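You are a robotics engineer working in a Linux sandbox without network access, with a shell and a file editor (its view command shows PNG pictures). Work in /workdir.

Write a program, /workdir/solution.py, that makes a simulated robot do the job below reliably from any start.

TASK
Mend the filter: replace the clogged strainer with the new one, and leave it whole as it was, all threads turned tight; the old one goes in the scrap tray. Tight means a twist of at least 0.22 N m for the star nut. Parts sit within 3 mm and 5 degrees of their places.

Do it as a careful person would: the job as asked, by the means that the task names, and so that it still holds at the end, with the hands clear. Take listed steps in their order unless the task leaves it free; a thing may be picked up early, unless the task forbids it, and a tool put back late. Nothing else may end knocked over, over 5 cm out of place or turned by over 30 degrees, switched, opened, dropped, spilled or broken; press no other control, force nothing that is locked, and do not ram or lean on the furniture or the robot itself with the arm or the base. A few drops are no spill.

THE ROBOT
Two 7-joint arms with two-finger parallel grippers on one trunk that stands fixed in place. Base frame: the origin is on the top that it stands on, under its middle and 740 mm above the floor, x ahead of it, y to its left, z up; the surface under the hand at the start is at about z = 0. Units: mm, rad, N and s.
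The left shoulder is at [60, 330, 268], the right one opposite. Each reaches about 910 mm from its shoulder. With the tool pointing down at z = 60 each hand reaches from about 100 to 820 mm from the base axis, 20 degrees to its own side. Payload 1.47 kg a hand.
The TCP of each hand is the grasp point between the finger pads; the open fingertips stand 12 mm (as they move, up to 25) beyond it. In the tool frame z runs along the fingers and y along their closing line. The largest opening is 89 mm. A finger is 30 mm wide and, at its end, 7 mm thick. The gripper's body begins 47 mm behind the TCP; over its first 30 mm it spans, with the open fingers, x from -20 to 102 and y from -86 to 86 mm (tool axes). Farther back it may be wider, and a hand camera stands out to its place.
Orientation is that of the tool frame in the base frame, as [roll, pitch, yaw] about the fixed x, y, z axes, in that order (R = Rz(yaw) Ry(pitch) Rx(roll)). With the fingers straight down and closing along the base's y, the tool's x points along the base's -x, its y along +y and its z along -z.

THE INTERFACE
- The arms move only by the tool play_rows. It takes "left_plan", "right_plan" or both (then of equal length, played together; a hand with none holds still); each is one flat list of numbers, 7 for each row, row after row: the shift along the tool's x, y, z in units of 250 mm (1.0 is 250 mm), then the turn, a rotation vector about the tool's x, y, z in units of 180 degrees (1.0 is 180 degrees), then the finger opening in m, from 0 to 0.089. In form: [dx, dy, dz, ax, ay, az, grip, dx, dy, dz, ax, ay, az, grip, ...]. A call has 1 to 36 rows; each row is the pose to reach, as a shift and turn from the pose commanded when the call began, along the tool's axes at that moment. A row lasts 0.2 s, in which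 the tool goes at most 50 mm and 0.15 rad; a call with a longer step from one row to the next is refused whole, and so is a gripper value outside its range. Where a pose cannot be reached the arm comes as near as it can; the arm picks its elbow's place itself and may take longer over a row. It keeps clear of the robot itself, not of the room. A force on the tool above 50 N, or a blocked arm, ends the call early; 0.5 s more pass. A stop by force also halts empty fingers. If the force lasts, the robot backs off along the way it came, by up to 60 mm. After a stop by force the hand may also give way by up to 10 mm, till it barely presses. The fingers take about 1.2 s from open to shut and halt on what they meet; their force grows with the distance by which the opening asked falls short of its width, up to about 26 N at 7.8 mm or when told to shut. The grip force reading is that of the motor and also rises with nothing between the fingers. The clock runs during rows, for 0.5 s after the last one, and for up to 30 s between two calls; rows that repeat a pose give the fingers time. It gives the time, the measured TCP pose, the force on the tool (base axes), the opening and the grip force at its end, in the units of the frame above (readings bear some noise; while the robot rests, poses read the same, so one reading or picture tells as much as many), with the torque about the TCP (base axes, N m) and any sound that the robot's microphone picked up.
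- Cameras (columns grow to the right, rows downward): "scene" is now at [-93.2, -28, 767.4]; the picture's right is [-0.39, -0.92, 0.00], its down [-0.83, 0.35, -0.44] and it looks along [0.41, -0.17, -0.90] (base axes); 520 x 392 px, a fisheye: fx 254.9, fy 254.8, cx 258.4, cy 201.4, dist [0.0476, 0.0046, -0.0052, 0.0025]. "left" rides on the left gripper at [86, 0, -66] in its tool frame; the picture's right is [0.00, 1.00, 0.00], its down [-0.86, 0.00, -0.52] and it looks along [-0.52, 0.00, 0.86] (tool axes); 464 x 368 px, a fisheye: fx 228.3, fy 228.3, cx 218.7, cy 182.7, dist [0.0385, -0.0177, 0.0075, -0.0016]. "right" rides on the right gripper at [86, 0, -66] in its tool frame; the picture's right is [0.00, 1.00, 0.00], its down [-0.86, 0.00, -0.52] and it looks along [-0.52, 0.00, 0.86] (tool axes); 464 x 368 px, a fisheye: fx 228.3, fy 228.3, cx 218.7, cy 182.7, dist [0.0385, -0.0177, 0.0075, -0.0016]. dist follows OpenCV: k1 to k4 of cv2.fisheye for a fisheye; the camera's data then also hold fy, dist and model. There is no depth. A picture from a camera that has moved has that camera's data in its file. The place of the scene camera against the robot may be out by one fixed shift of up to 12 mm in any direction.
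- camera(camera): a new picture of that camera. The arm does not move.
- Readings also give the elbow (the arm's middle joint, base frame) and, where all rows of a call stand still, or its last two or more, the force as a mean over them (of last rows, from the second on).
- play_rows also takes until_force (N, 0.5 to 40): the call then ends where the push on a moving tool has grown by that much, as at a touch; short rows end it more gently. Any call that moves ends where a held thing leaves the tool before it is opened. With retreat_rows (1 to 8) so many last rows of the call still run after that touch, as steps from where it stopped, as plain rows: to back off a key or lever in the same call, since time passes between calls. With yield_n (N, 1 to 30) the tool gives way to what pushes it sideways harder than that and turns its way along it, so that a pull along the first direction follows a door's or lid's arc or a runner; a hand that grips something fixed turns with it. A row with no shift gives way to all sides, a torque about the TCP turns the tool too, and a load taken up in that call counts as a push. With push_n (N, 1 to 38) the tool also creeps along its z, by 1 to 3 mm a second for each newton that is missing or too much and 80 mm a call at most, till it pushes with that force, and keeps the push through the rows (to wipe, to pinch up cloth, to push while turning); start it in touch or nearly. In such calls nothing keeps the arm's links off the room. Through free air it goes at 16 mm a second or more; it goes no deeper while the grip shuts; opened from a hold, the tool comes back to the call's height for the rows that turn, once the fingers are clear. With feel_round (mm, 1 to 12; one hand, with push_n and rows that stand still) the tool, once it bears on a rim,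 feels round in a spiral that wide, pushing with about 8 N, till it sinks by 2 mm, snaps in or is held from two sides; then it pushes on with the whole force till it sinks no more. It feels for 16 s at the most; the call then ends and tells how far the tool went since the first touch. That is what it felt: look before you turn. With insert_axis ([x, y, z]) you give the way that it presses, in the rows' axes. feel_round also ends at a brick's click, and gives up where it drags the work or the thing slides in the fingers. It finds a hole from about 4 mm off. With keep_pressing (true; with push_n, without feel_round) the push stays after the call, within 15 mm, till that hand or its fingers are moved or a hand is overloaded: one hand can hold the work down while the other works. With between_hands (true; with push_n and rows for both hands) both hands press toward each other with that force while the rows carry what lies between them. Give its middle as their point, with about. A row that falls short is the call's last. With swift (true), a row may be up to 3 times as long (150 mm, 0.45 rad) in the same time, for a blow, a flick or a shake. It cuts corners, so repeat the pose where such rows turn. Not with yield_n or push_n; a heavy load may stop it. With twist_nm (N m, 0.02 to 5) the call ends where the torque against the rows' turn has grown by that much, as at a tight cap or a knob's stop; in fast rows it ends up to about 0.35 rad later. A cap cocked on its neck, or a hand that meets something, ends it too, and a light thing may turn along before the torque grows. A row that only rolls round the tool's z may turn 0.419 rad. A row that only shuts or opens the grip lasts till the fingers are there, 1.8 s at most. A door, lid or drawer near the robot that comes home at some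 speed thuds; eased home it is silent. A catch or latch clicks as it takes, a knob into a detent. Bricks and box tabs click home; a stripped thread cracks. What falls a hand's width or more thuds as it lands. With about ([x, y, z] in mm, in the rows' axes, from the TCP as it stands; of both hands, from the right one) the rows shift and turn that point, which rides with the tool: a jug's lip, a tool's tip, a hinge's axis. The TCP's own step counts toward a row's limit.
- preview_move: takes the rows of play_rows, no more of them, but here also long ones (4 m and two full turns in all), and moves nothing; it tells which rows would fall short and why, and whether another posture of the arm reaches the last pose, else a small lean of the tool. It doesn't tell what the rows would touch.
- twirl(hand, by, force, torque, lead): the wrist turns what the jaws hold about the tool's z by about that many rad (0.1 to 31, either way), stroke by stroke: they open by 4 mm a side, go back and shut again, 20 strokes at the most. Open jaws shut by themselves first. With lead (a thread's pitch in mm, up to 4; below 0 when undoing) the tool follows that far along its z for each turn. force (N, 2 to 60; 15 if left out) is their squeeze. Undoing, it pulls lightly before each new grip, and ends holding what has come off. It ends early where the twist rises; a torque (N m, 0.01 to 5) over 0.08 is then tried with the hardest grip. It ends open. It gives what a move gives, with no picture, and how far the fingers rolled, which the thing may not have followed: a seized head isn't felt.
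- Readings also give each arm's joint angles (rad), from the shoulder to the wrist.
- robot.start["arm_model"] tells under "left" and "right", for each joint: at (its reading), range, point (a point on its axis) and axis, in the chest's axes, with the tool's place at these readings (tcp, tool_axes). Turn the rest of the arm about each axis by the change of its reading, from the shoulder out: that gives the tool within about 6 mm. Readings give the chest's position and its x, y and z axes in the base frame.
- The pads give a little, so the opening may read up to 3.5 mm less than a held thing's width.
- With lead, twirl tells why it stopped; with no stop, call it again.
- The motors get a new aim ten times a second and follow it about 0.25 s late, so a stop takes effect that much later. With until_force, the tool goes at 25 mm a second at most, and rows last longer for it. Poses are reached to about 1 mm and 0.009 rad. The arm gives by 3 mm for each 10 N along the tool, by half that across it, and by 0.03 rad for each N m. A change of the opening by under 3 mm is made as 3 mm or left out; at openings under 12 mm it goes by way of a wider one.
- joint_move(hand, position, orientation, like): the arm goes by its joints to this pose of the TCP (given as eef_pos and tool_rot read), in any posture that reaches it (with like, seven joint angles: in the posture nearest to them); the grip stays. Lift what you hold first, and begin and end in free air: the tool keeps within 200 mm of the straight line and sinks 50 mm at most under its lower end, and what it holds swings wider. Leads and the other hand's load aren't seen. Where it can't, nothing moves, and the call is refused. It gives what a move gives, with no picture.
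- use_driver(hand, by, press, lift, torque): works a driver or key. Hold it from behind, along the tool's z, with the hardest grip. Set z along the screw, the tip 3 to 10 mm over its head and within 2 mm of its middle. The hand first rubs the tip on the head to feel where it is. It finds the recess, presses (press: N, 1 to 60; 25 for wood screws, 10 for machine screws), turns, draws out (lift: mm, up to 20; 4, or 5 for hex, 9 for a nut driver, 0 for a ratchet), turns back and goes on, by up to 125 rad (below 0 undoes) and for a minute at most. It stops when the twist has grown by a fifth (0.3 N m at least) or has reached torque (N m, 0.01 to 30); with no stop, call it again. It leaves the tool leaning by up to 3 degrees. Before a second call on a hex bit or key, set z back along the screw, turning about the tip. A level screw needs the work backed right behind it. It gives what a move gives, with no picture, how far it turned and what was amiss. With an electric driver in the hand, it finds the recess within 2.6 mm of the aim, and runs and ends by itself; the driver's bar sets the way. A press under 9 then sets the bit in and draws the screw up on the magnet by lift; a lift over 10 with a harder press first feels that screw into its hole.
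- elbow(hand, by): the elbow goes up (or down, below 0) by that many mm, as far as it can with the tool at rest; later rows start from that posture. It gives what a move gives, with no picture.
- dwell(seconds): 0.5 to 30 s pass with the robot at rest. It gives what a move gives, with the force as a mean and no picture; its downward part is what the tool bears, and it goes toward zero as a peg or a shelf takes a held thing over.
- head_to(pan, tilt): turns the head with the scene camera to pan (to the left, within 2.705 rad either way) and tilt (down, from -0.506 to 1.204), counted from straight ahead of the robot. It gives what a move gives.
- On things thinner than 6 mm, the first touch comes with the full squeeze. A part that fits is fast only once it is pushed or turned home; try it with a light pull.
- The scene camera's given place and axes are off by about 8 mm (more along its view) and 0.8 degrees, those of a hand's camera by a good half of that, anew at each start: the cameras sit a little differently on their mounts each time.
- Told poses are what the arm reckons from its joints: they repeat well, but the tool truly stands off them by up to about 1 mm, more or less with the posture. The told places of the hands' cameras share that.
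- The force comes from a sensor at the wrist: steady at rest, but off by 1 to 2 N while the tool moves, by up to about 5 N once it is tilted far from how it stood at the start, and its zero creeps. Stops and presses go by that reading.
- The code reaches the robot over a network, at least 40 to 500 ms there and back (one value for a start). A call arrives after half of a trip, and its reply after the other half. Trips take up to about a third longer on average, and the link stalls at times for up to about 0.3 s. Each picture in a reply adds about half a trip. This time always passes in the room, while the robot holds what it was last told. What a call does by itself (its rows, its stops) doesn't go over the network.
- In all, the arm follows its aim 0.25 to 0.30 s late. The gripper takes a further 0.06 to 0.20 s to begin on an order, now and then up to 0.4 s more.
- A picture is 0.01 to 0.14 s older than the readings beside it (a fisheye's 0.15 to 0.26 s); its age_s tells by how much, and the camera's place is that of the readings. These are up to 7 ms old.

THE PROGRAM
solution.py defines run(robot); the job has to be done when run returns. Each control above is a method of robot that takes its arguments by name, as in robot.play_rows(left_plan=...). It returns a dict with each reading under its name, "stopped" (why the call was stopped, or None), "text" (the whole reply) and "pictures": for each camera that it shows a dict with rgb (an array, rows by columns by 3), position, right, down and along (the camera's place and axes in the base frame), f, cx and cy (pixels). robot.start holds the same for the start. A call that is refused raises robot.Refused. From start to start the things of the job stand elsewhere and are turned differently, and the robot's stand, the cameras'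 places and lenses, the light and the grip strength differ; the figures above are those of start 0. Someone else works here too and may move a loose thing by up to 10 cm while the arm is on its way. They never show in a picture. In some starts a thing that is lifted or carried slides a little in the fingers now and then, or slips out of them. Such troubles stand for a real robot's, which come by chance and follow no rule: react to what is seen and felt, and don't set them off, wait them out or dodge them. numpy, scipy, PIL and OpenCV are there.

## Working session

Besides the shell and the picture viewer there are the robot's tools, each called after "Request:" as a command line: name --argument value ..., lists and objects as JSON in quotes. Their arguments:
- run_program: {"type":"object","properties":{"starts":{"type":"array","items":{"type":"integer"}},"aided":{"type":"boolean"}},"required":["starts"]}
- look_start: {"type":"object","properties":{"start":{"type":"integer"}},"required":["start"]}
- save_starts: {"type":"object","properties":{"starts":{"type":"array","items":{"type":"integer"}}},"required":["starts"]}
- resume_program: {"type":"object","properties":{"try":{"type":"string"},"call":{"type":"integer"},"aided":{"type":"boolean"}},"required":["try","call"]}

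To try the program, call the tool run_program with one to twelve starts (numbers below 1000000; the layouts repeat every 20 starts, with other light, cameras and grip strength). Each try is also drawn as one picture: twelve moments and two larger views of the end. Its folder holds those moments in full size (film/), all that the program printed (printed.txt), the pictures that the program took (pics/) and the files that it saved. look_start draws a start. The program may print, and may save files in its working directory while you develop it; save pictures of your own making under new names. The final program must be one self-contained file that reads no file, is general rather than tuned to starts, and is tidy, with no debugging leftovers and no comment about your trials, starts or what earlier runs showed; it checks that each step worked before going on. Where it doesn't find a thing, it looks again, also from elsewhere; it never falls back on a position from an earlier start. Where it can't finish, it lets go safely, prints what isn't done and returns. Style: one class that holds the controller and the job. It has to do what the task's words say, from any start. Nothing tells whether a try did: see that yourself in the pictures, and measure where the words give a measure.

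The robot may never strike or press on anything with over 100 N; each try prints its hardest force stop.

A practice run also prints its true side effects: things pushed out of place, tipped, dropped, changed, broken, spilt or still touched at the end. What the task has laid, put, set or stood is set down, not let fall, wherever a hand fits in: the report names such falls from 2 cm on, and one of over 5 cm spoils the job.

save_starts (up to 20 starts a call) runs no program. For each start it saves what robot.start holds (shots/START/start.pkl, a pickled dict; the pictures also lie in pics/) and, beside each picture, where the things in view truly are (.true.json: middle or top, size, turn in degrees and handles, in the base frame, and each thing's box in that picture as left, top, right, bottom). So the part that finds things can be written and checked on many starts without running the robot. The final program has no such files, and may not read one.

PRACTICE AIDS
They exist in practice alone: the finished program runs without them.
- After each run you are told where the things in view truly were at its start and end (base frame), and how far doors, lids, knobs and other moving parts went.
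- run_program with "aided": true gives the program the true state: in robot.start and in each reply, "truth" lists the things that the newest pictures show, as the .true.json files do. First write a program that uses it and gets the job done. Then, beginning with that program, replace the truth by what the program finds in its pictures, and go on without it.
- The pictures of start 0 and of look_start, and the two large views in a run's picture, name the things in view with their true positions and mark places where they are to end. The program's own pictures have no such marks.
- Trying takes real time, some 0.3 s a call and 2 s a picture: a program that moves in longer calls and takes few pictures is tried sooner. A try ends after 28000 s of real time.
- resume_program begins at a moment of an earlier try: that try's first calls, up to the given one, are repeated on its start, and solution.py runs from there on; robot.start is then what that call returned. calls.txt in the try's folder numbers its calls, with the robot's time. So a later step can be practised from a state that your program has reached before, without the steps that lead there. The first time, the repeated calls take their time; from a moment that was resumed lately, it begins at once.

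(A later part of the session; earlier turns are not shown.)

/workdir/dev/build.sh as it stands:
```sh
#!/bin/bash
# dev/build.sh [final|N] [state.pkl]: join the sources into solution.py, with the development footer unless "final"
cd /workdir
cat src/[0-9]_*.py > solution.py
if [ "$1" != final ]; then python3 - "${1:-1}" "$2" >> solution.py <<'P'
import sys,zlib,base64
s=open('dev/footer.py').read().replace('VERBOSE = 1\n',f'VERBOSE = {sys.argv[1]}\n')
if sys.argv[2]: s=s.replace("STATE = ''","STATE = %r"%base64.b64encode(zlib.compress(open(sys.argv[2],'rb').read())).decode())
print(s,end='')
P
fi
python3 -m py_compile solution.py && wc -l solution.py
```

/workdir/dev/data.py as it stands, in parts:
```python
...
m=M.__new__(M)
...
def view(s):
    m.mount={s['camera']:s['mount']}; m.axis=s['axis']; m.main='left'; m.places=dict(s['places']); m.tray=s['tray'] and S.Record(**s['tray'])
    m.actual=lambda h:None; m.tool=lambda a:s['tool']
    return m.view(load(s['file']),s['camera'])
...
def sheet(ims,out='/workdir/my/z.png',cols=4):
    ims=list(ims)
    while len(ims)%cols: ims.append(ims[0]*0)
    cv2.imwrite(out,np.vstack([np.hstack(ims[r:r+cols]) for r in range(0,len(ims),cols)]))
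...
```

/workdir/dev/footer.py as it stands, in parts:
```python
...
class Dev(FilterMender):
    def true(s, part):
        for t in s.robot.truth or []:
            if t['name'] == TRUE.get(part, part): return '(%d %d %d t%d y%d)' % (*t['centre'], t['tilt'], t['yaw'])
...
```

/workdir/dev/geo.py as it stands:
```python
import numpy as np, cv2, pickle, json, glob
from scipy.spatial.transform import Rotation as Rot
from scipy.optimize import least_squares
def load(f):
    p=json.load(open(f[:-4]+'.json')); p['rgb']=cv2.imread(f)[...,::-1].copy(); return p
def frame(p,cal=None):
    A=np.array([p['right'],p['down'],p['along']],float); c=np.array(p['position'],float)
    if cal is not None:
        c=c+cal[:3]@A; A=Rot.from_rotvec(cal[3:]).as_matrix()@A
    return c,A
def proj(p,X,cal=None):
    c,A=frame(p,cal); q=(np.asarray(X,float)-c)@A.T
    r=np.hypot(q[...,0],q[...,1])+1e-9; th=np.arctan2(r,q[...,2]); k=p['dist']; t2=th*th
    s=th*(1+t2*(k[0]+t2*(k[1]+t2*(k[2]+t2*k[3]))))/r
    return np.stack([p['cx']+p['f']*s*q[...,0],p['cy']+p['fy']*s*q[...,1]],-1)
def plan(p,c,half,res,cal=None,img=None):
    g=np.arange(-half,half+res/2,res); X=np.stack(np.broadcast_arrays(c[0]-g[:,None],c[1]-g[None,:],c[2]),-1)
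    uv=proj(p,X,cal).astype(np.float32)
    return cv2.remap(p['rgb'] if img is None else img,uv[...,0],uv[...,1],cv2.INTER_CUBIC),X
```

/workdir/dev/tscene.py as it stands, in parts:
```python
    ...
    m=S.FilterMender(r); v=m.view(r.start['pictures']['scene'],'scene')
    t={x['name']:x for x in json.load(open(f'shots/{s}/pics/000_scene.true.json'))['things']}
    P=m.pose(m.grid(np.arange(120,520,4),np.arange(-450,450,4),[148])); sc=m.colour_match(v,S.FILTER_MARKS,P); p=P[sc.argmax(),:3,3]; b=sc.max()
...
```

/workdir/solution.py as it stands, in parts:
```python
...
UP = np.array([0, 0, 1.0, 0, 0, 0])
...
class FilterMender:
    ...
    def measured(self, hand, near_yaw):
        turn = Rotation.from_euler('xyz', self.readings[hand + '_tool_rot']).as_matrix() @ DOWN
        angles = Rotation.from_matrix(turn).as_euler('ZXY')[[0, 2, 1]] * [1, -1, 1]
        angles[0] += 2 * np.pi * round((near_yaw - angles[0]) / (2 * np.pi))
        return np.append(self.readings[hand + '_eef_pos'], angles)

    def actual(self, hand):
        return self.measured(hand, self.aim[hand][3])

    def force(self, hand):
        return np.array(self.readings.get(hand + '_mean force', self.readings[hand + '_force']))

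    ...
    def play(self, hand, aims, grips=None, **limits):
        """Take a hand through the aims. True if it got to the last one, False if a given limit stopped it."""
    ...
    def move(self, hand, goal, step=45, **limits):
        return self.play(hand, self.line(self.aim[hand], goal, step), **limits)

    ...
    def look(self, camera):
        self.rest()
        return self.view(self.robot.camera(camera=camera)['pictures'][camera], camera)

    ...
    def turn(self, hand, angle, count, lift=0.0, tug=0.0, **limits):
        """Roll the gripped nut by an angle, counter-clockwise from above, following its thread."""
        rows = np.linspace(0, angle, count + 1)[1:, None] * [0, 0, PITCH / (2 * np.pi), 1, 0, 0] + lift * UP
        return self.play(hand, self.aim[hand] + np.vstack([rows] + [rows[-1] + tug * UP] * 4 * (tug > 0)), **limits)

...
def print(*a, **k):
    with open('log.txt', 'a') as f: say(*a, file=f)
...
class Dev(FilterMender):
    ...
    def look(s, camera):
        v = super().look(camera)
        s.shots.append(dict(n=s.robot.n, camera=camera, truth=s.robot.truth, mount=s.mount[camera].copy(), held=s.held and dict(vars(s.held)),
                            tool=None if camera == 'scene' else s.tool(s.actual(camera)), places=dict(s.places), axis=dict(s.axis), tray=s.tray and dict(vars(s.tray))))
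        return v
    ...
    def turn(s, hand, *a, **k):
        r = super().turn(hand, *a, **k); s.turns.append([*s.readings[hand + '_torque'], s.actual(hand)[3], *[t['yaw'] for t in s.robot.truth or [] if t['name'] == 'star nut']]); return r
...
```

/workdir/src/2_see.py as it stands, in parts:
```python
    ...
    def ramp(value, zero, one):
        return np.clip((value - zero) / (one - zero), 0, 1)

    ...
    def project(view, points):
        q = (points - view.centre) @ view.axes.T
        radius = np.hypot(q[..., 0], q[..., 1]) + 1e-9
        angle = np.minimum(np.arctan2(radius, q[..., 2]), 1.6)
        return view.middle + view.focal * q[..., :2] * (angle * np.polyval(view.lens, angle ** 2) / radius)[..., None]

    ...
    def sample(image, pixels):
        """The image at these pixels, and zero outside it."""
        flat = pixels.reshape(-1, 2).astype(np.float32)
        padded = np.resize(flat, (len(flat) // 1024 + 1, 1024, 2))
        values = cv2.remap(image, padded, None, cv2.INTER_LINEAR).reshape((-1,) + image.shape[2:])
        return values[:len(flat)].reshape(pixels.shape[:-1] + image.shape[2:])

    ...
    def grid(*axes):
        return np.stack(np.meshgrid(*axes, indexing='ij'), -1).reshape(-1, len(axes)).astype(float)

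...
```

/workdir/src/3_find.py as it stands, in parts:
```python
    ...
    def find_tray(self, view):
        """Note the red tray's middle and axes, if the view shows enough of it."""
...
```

Request:
resume_program --try "024_start6" --call 266 --aided true

```text
start 6: the program ran to its end; ended at 569 s after 49 calls; force stops 0; side effects: wj filter nut is still touched; picture: runs/025_start6/film.png
truly, at the start (base frame, mm): strainer middle [370.0, 62.0, 36.0], turned -60.0 degrees; filter dome middle [290.0, 100.0, 85.0], turned -90.0 degrees; star nut middle [290.0, 100.0, 139.0], turned -90.0 degrees; clogged strainer middle [290.0, 100.0, 76.0], turned -90.0 degrees; scrap top [320.0, -260.0, 4.0], turned -90.0 degrees; scrap tray middle [320.0, -260.0, 18.0], turned -90.0 degrees; leaflet middle [551.0, 172.0, 133.0], turned -85.0 degrees
truly, at the end (base frame, mm): strainer middle [290.0, 99.0, 76.0], turned 180.0 degrees; filter dome middle [289.0, 100.0, 85.0], turned -90.0 degrees; star nut middle [290.0, 100.0, 146.0], turned 61.0 degrees; clogged strainer middle [323.0, -256.0, 40.0], turned -157.0 degrees; scrap top [320.0, -260.0, 4.0], turned -90.0 degrees; leaflet middle [551.0, 172.0, 133.0], turned -85.0 degrees; scrap tray middle [320.0, -260.0, 18.0], turned -90.0 degrees
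ile "solution.py", line 141, in play
    raise InterruptedError(f"the {hand} hand was stopped: {self.readings['stopped'] or 'out of reach'}")
InterruptedError: the left hand was stopped: out of reach
```

```bash
cd /workdir && cut -c1-330 runs/025_start6/log.txt | head -50
```

```text
start t 0 [291.5   99.2  174.7   -0.     0.01  -0.  ] F [-0.4 -0.5  0. ] ([291.0, 100.0, 157.0], 1, 173.0)
touch (0, 0) t 480.4 [291.4   98.8  167.1   -0.     0.01  -0.  ] F [-0.61  0.    0.26] ([291.0, 99.0, 149.0], 1, 173.0)
   #5 t=486.9 stopped: stopped in row 2 (left hand): it sank and bears again, or is held from two sides; the commanded pose is now the measured one | 
stopped in row 2 (left hand): it sank and bears again, or is held from two sides; the commanded pose is now the measured one | , tilt: [-0.298, 0.998]
stopped in row 2 (left hand): it sank and bears again, or is held from two sides; the commanded pose is now the measured one
felt t 488.2 [290.8   99.3  164.6    0.     0.01   0.01] F [-0.08  0.07  0.17] ([290.0, 100.0, 147.0], 0, 172.0)
tug t 490.3 [290.9   99.2  164.7    0.     0.01   0.01] F [-0.1 -0.4 -0.1] ([290.0, 100.0, 147.0], 0, 172.0)
up t 491.8 [291.4   99.8  174.7   -0.     0.01  -0.01] F [-0.4 -0.3 -0.1] ([291.0, 100.0, 156.0], 1, 172.0)
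touch (2.5, 0) t 496.4 [294.3   99.2  168.2   -0.     0.01  -0.01] F [-0.29 -0.22  0.56] ([294.0, 99.0, 150.0], 1, 171.0)
   #14 t=505.1 stopped: stopped in row 2 (left hand): it sank and bears again, or is held from two sides; the commanded pose is now the measured one | 
stopped in row 2 (left hand): it sank and bears again, or is held from two sides; the commanded pose is now the measured one | , tilt: [-0.298, 0.998]
stopped in row 2 (left hand): it sank and bears again, or is held from two sides; the commanded pose is now the measured one
felt t 506.5 [290.5   99.5  164.6   -0.     0.01  -0.  ] F [-0.17 -0.03  0.65] ([290.0, 100.0, 147.0], 0, 171.0)
tug t 508.6 [290.5   99.5  164.6   -0.     0.01   0.  ] F [-0.2 -0.4  0.4] ([290.0, 100.0, 147.0], 0, 171.0)
up t 510.1 [291.8   99.3  175.3   -0.     0.01  -0.  ] F [-0.4 -0.3  0. ] ([291.0, 100.0, 157.0], 0, 171.0)
touch (-2, 2) t 515.1 [290.1   99.9  165.8   -0.     0.01  -0.  ] F [ 1.24 -3.46 -0.6 ] ([290.0, 100.0, 148.0], 0, 170.0)
None | , tilt: [-0.298, 0.998]
felt t 534.5 [292.2   99.1  164.6   -0.01   0.     0.01] F [-13.25   0.64   8.21] ([291.0, 100.0, 147.0], 0, 166.0)
tug t 536.7 [292.3   99.3  164.6   -0.01   0.     0.01] F [-10.9  -2.5   1.1] ([290.0, 100.0, 147.0], 0, 166.0)
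up t 538.0 [295.1   99.6  172.1    0.     0.02  -0.01] F [-0.3 -0.3 -0.2] ([294.0, 100.0, 154.0], 1, 167.0)
touch (-1.2, 0.5) t 542.2 [294.3  100.2  168.1    0.     0.02  -0.01] F [-0.39 -0.34  0.13] ([293.0, 100.0, 150.0], 1, 167.0)
   #32 t=549.4 stopped: stopped in row 2 (left hand): it sank and bears again, or is held from two sides; the commanded pose is now the measured one | 
stopped in row 2 (left hand): it sank and bears again, or is held from two sides; the commanded pose is now the measured one | , tilt: [-0.298, 0.998]
stopped in row 2 (left hand): it sank and bears again, or is held from two sides; the commanded pose is now the measured one
felt t 550.8 [291.7   99.6  164.4    0.     0.01  -0.01] F [-0.52 -0.61  0.56] ([290.0, 100.0, 147.0], 0, 166.0)
turned t 554.1 [291.4   99.   164.3   -0.7    0.01  -0.01] F [-0.94 -1.22  0.13] ([290.0, 100.0, 146.0], 0, 126.0)
tug t 557.4 [291.4   99.1  164.3   -0.7    0.01  -0.01] F [-0.87 -2.66 -0.29] ([290.0, 100.0, 146.0], 0, 126.0)
turned t 561.8 [290.9   98.7  164.1   -1.4    0.01  -0.01] F [-2.16 -4.2  -0.52] ([290.0, 100.0, 146.0], 0, 86.0)
tug t 565.2 [290.9   98.8  164.    -1.4    0.02  -0.01] F [-1.01 -3.4  -0.47] ([290.0, 100.0, 146.0], 0, 86.0)
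Traceback (most recent call last):
  File "solution.py", line 1207, in run
    job.trial() if hasattr(job, 'trial') else job.mend()
    ~~~~~~~~~^^
  File "solution.py", line 1229, in trial
    s.turn(hand, 0.7 * (-1), 3); s.look(hand); show('turned')
    ~~~~~~^^^^^^^^^^^^^^^^^^^^^
  File "solution.py", line 1189, in turn
    r = super().turn(hand, *a, **k); s.turns.append([*s.readings[hand + '_torque'], s.actual(hand)[3], *[t['yaw'] for t in s.robot.truth or [] if t['name'] == 'star nut']]); return r
  File "solution.py", line 979, in turn
    return self.play(hand, self.aim[hand] + np.vstack([rows] + [rows[-1] + tug * UP] * 4 * (tug > 0)), **limits)
           ~~~~~~~~~^^^^^^^^^^^^^^^^^^^^^^^^^^^^^^^^^^^^^^^^^^^^^^^^^^^^^^^^^^^^^^^^^^^^^^^^^^^^^^^^^^^^^^^^^^^^
  File "solution.py", line 141, in play
    raise InterruptedError(f"the {hand} hand was stopped: {self.readings['stopped'] or 'out of reach'}")
InterruptedError: the left hand was stopped: out of reach

#49 t=568 END {'nut': '(290 100 146 t0 y61)', 'dome': '(289 100 85 t0 y-90)', 'new': '(290 99 76 t0 y180)', 'old': '(323 -256 40 t0 y-157)'}
```

```bash
cd /workdir && cat > dev/x3.py <<'E'


def trial(s):
    hand = 'left'
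    s.aim[hand] = s.measured(hand, 0); s.grip[hand] = 0
    def show(tag):
        t = [t for t in s.robot.truth or [] if t['name'] == 'star nut']
        print(tag, 't', s.robot.t, s.actual(hand)[:4], 'F', s.force(hand), t and (t[0]['centre'], t[0]['tilt'], t[0]['yaw']))
    def feel():
        r = s.robot.play_rows(left_plan=[0] * 14, push_n=6, feel_round=3); s.readings = r; s.aim[hand] = s.actual(hand)
        s.look(hand); show('felt')
    def tug():
        z = s.aim[hand].copy()
        for k in range(3):
            s.play(hand, [s.aim[hand] + 1.3 * UP] * 3); show('   up')
        s.move(hand, z, 1.5, until_force=8); show('   back')
    base = s.aim[hand].copy(); show('start')
    s.move(hand, base + [0, 0, 0, 1.0, 0, 0]); base[3] += 1.0
    s.move(hand, s.aim[hand] - 24 * UP, 1.5, until_force=3); s.look(hand); show('touch')
    feel(); tug(); feel(); tug()
    for k in range(3):
        s.turn(hand, -0.5, 2, lift=-0.3); s.look(hand); show('turned'); tug()
Dev.trial = trial
E
dev/build.sh 2 runs/024_start6/state_243.pkl && cat dev/x3.py >> solution.py
```

```text
1211 solution.py
```

Request:
resume_program --try "024_start6" --call 266 --aided true

```text
start 6: the program ran to its end; ended at 546 s after 39 calls; force stops 0; side effects: wj filter nut is still touched; picture: runs/026_start6/film.png
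truly, at the start (base frame, mm): strainer middle [370.0, 62.0, 36.0], turned -60.0 degrees; filter dome middle [290.0, 100.0, 85.0], turned -90.0 degrees; star nut middle [290.0, 100.0, 139.0], turned -90.0 degrees; clogged strainer middle [290.0, 100.0, 76.0], turned -90.0 degrees; scrap top [320.0, -260.0, 4.0], turned -90.0 degrees; scrap tray middle [320.0, -260.0, 18.0], turned -90.0 degrees; leaflet middle [551.0, 172.0, 133.0], turned -85.0 degrees
truly, at the end (base frame, mm): strainer middle [290.0, 99.0, 76.0], turned 180.0 degrees; filter dome middle [289.0, 100.0, 85.0], turned -90.0 degrees; star nut middle [290.0, 100.0, 146.0], turned 143.0 degrees; clogged strainer middle [323.0, -256.0, 40.0], turned -157.0 degrees; scrap top [320.0, -260.0, 4.0], turned -90.0 degrees; leaflet middle [551.0, 172.0, 133.0], turned -85.0 degrees; scrap tray middle [320.0, -260.0, 18.0], turned -90.0 degrees
```

```bash
cd /workdir && cut -c1-170 runs/026_start6/log.txt | sed 's/  */ /g' | head -60
```

```text
start t 0 [291.5 99.2 174.7 -0. ] F [-0.4 -0.5 0. ] ([291.0, 100.0, 157.0], 1, 173.0)
 #2 t=480.4 stopped: stopped in row 8 (left hand): the force on the too | 
touch t 481.7 [291.6 98.9 167. 0.99] F [-0.66 -0.26 0.22] ([291.0, 100.0, 149.0], 1, -130.0)
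 #5 t=487.3 stopped: stopped in row 2 (left hand): it sank and bears again, or is held from two sides; the commanded pose is now the measured one | 
felt t 488.7 [290.9 99.2 164.2 0.99] F [-0.73 -0.49 0.32] ([290.0, 100.0, 147.0], 0, -131.0)
 up t 490.7 [290.9 99.2 164.2 0.99] F [ 0.25 -1.33 -2.61] ([290.0, 100.0, 147.0], 0, -131.0)
 up t 492.2 [290.7 99.2 166.8 0.99] F [-0.37 -0.43 -0.11] ([290.0, 100.0, 149.0], 0, -131.0)
 up t 493.6 [290.8 99.1 168.4 0.99] F [-0.23 -0.41 0. ] ([290.0, 100.0, 151.0], 0, -131.0)
 back t 495.1 [290.6 99.3 164.3 0.99] F [-0.2 -0.5 0.2] ([290.0, 100.0, 147.0], 0, -131.0)
 #12 t=510.5 stopped: stopped in row 2 (left hand): it sank and bears again, or is held from two sides; the commanded pose is now the measured one | 
felt t 511.8 [290.7 99.1 164.2 1. ] F [-0.48 -0.8 0.4 ] ([290.0, 100.0, 147.0], 0, -131.0)
 up t 513.8 [290.7 99.1 164.2 1. ] F [ 0.21 -1.41 -2.55] ([290.0, 100.0, 147.0], 0, -131.0)
 up t 515.3 [290.7 99. 166.3 1. ] F [-0.35 -0.55 -0.26] ([290.0, 100.0, 149.0], 0, -131.0)
 up t 516.8 [290.6 99.1 168.4 1. ] F [-0.34 -0.46 -0.19] ([290.0, 100.0, 151.0], 0, -131.0)
 back t 518.2 [290.8 99.3 164.7 1. ] F [-0.2 -0.3 -0.1] ([290.0, 100.0, 147.0], 0, -131.0)
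turned t 520.8 [290.6 99.2 164.3 0.51] F [-0.3 -0.41 0.03] ([290.0, 100.0, 146.0], 0, -160.0)
 up t 522.9 [290.6 99.2 164.3 0.51] F [ 0.43 -1.12 -2.56] ([290.0, 100.0, 146.0], 0, -160.0)
 up t 524.4 [290.6 99.2 164.3 0.51] F [ 0.8 -1.57 -5.74] ([290.0, 100.0, 146.0], 0, -160.0)
 up t 525.8 [290.6 99.2 164.4 0.51] F [ 1.1 -2.01 -9. ] ([290.0, 100.0, 146.0], 0, -160.0)
 back t 527.3 [290.6 99.2 164.3 0.51] F [-1.4 0.9 -1.2] ([290.0, 100.0, 146.0], 0, -160.0)
turned t 529.9 [290.4 99.3 164.2 0. ] F [-1.32 0.83 2.51] ([290.0, 100.0, 146.0], 0, 171.0)
 up t 532.0 [290.4 99.3 164.2 0. ] F [ 0.42 -1.1 -2.43] ([290.0, 100.0, 146.0], 0, 171.0)
 up t 533.4 [290.4 99.3 164.2 0.01] F [ 0.85 -1.63 -5.81] ([290.0, 100.0, 146.0], 0, 171.0)
 up t 534.9 [290.4 99.3 164.2 0.01] F [ 1.11 -2.08 -8.98] ([290.0, 100.0, 146.0], 0, 171.0)
 back t 536.4 [290.4 99.3 164.2 0.01] F [-1.5 0.8 -1. ] ([290.0, 100.0, 146.0], 0, 171.0)
turned t 539.0 [290.2 99.5 164.1 -0.5] F [-1.67 1.92 2.36] ([290.0, 100.0, 146.0], 0, 143.0)
 up t 541.0 [290.2 99.5 164.1 -0.5] F [-0.58 0.38 0.18] ([290.0, 100.0, 146.0], 0, 143.0)
 up t 542.5 [290.2 99.5 164.1 -0.5] F [ 1.04 -1.82 -4.73] ([290.0, 100.0, 146.0], 0, 143.0)
 up t 543.9 [290.2 99.5 164.1 -0.5] F [ 1.33 -2.33 -8.44] ([290.0, 100.0, 146.0], 0, 143.0)
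 back t 545.4 [290.2 99.5 164.1 -0.5] F [-2.4 2.3 0.9] ([290.0, 100.0, 146.0], 0, 143.0)
#39 t=545 END {'nut': '(290 100 146 t0 y143)', 'dome': '(289 100 85 t0 y-90)', 'new': '(290 99 76 t0 y180)', 'old': '(323 -256 40 t0 y-157)'}
```

```bash
cd /workdir/dev && cat > t7.py <<'E'
from data import *
import os
ims=[]
for run in ('023_start4','024_start4','024_start8'):
    fs=sorted(glob.glob(f'/workdir/runs/{run}/pics/*scene.png'))
    f=fs[1]; m.mount={'scene':np.zeros(6)}; v=m.view(load(f),'scene')
    x, y = np.arange(200, 460, 1), np.arange(-450, -190, 1)
    px=m.project(v, m.grid(x, y, [25]))
    rgb=m.sample(v.rgb,px).reshape(260,260,3)[::-1,::-1,::-1].astype(np.uint8)
    red=m.sample(v.colours['red'],px).reshape(260,260)[::-1,::-1]
    log=np.log(rgb[...,::-1]+12.); g=log[...,1]-(log[...,0]+log[...,2])/2; w=log[...,0]-log[...,2]
    print(run,m.find_tray(v),'bench',g[5,250].round(2),w[5,250].round(2),'floor',g[130,130].round(2),w[130,130].round(2))
    ims+= [rgb,np.dstack([(red*255).astype(np.uint8)]*3)]
sheet(ims,cols=6)
E
python3 t7.py; ls ../shots | wc -l
```

```text
023_start4 False bench 0.13 0.02 floor -0.1 0.38
024_start4 False bench 0.12 0.02 floor -0.1 0.38
024_start8 True bench 0.1 0.07 floor -0.18 0.6
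20
```

View /workdir/my/z.png

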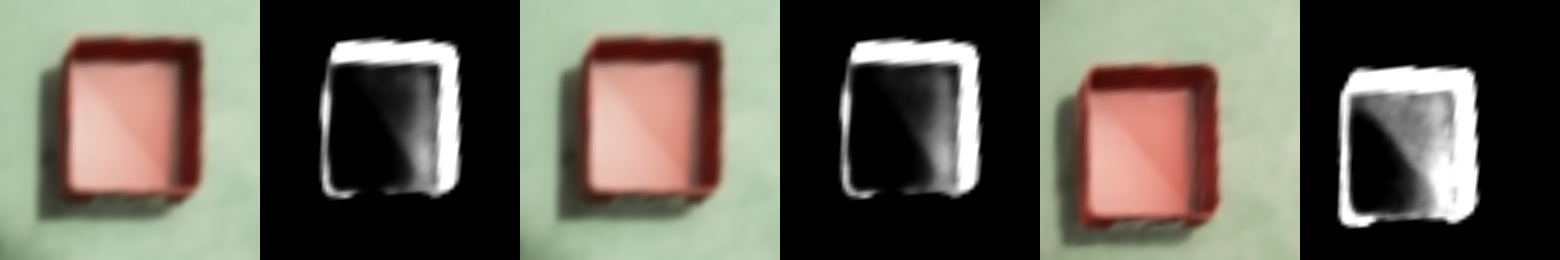

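```bash
cd /workdir/dev && cat > t7.py <<'E'
from data import *
def comps(v,key):
    x, y = np.arange(0, 700, 2), np.arange(-650, 650, 2)
    red = m.sample(key, m.project(v, m.grid(x, y, [25]))).reshape(len(x), -1) > 0.5
    joined = cv2.morphologyEx(red.astype(np.uint8), cv2.MORPH_CLOSE, np.ones((15, 15), np.uint8))
    count, labels = cv2.connectedComponents(joined); out=[]
    for label in range(1, count):
        rows, columns = np.nonzero(labels == label)
        outline = cv2.convexHull(np.column_stack([x[rows], y[columns]]).astype(np.float32))
        middle, size, angle = cv2.minAreaRect(outline)
        if max(size)>60: out.append((np.round(middle).tolist(),np.round(size).tolist(),round(cv2.contourArea(outline)/(size[0]*size[1]+1),2)))
    return out
def pink(v):
    log=np.log(v.rgb+12); r=log[...,0]-log[...,1]; return r-np.median(r[v.colours['bench']>0.8])
for f in sorted(glob.glob('/workdir/runs/02[34]_start4/pics/*scene.png'))[:4]+sorted(glob.glob('/workdir/shots/*/pics/*scene.png')):
    m.mount={'scene':np.zeros(6)}; v=m.view(load(f),'scene')
    t=[]
    try: t=[np.round(t['centre'][:2]).tolist() for t in json.load(open(f.replace('.png','.true.json'))) if t['name']=='scrap tray']
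    except Exception as e: pass
    print(f[9:28],t,comps(v,v.colours['red']),'|',comps(v,m.ramp(pink(v),0.22,0.34).astype(np.float32)))
E
python3 t7.py | cut -c1-250
```

```text
runs/023_start4/pic [] [([340.0, -322.0], [156.0, 136.0], 0.96)] | [([337.0, -322.0], [148.0, 170.0], 0.96)]
runs/023_start4/pic [] [([317.0, -258.0], [115.0, 25.0], 0.67), ([342.0, -326.0], [128.0, 152.0], 0.67)] | [([339.0, -319.0], [150.0, 170.0], 0.94)]
runs/023_start4/pic [] [([335.0, -327.0], [156.0, 128.0], 0.68)] | [([334.0, -323.0], [146.0, 168.0], 0.96)]
runs/023_start4/pic [] [([341.0, -323.0], [154.0, 130.0], 0.66)] | [([338.0, -317.0], [150.0, 168.0], 0.96)]
shots/0/pics/000_sc [] [([269.0, -308.0], [132.0, 154.0], 0.96)] | [([269.0, -309.0], [142.0, 162.0], 0.97)]
shots/1/pics/000_sc [] [([320.0, -242.0], [132.0, 152.0], 0.96)] | [([320.0, -242.0], [144.0, 164.0], 0.95)]
shots/10/pics/000_s [] [([272.0, -299.0], [152.0, 138.0], 0.96)] | [([271.0, -298.0], [148.0, 162.0], 0.97)]
shots/11/pics/000_s [] [([334.0, -336.0], [140.0, 160.0], 0.96)] | [([333.0, -336.0], [170.0, 152.0], 0.95)]
shots/12/pics/000_s [] [([318.0, -302.0], [156.0, 136.0], 0.96)] | [([319.0, -301.0], [168.0, 148.0], 0.94)]
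shots/13/pics/000_s [] [([319.0, -215.0], [134.0, 158.0], 0.95)] | [([319.0, -216.0], [144.0, 166.0], 0.95)]
shots/14/pics/000_s [] [([326.0, -371.0], [157.0, 138.0], 0.95)] | [([325.0, -370.0], [170.0, 148.0], 0.95)]
shots/15/pics/000_s [] [([281.0, -157.0], [134.0, 158.0], 0.96)] | [([281.0, -156.0], [144.0, 166.0], 0.97)]
shots/16/pics/000_s [] [([311.0, -198.0], [154.0, 132.0], 0.96)] | [([312.0, -199.0], [164.0, 142.0], 0.96)]
shots/17/pics/000_s [] [([321.0, -149.0], [130.0, 154.0], 0.96)] | [([321.0, -148.0], [166.0, 140.0], 0.96)]
shots/18/pics/000_s [] [([252.0, -252.0], [136.0, 152.0], 0.96)] | [([253.0, -252.0], [144.0, 162.0], 0.97)]
shots/19/pics/000_s [] [([328.0, -295.0], [130.0, 152.0], 0.97)] | [([328.0, -293.0], [142.0, 164.0], 0.96)]
shots/2/pics/000_sc [] [([313.0, -247.0], [134.0, 158.0], 0.96)] | [([314.0, -247.0], [166.0, 146.0], 0.96)]
shots/3/pics/000_sc [] [([321.0, -137.0], [134.0, 158.0], 0.96)] | [([321.0, -137.0], [142.0, 166.0], 0.97)]
shots/4/pics/000_sc [] [([340.0, -322.0], [156.0, 136.0], 0.96)] | [([337.0, -322.0], [148.0, 170.0], 0.96)]
shots/5/pics/000_sc [] [([271.0, -159.0], [130.0, 150.0], 0.96)] | [([271.0, -159.0], [138.0, 158.0], 0.98)]
shots/6/pics/000_sc [] [([326.0, -236.0], [152.0, 124.0], 0.67), ([297.0, -171.0], [74.0, 6.0], 0.77)] | [([322.0, -232.0], [143.0, 167.0], 0.94)]
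shots/7/pics/000_sc [] [([274.0, -155.0], [156.0, 134.0], 0.96)] | [([274.0, -155.0], [168.0, 142.0], 0.96), ([394.0, 343.0], [60.0, 13.0], 0.82)]
shots/8/pics/000_sc [] [([317.0, -294.0], [136.0, 158.0], 0.96)] | [([316.0, -293.0], [167.0, 148.0], 0.95), ([483.0, 143.0], [61.0, 25.0], 0.75)]
shots/9/pics/000_sc [] [([331.0, -318.0], [136.0, 158.0], 0.96)] | [([330.0, -316.0], [148.0, 168.0], 0.96)]
```

```bash
cd /workdir && python3 - <<'E'
import pickle,glob,numpy as np
np.set_printoptions(precision=2,suppress=True,linewidth=220)
for f in sorted(glob.glob('runs/024_*/wring_*.pkl')):
    w=np.array([r for r in pickle.load(open(f,'rb')) if len(r)==5])
    print(f[9:22],'Tz',' '.join('%d'%round(100*t) for t in w[:,2]))
    print('      nut turned',' '.join('%d'%d for d in (w[0,4]-w[:,4])%360))
E
grep -h "wring" runs/024_*/log.txt | cut -c1-120
```

```text
start10/wring Tz 17 24 23 32 36 37 32 31 28 22 19 45 47 50 49 59 61 57 59 63
      nut turned 0 2 3 5 5 6 6 7 7 7 7 8 9 10 11 13 14 15 16 17
start11/wring Tz 25 29 46 44 41 37 31 32 27 22 0 5 47 54 52 44 41 41 70 75
      nut turned 0 1 3 4 4 4 4 4 4 4 4 4 4 5 7 8 9 10 11 12
start12/wring Tz 21 15 18 32 38 44 37 35 31 25 24 44 46 57 42 50 55 67 65 73
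      nut turned 0 1 2 4 5 6 6 6 7 7 7 7 8 10 11 12 13 14 15 17
start3/wring_ Tz 1 15 16 25 19 27 26 25 16 -5 35 21 30 23 21 28 55 56 66 59 60 54 49
      nut turned 0 1 3 4 5 6 6 6 6 6 7 8 9 10 12 13 14 16 17 18 19 19 19
start5/wring_ Tz 19 17 22 20 10 27 25 13 16 34 32 41 48 48 38 61 68 67 66 63
      nut turned 0 2 3 4 5 5 5 5 5 6 7 9 10 11 13 13 15 16 17 17
start7/wring_ Tz 39 36 32 20 15 14 49 59 56 66 80 69 78 73 72 64 51 51 50 48
      nut turned 0 0 0 1 1 1 1 1 2 3 5 6 7 8 9 9 9 9 9 9
start8/wring_ Tz 3 12 24 13 26 35 31 28 38 29 50 56 58 61 59 67 65 57 61 58
      nut turned 0 1 2 2 3 4 5 6 7 9 10 11 12 14 15 16 16 17 17 17
#309 t=564   wring 0.396 20 (240 50 139 t0 y172) (240 50 139 t0 y154) 21.9
#323 t=572   wring 0.382 20 (290 50 139 t0 y167) (290 50 139 t0 y154) 27.6
#405 t=700   wring 0.409 20 (290 50 139 t0 y112) (290 50 139 t0 y93) 24.8
#314 t=623   wring 0.345 23 (290 200 139 t0 y173) (290 200 139 t0 y153) 26.2
#314 t=555   wring 0.367 20 (240 200 139 t0 y174) (240 200 139 t0 y156) 23.8
#394 t=653   wring 0.511 20 (240 200 139 t0 y173) (240 200 139 t0 y164) 28.2
#317 t=583   wring 0.416 20 (290 50 139 t0 y148) (290 50 139 t0 y130) 24.7
```

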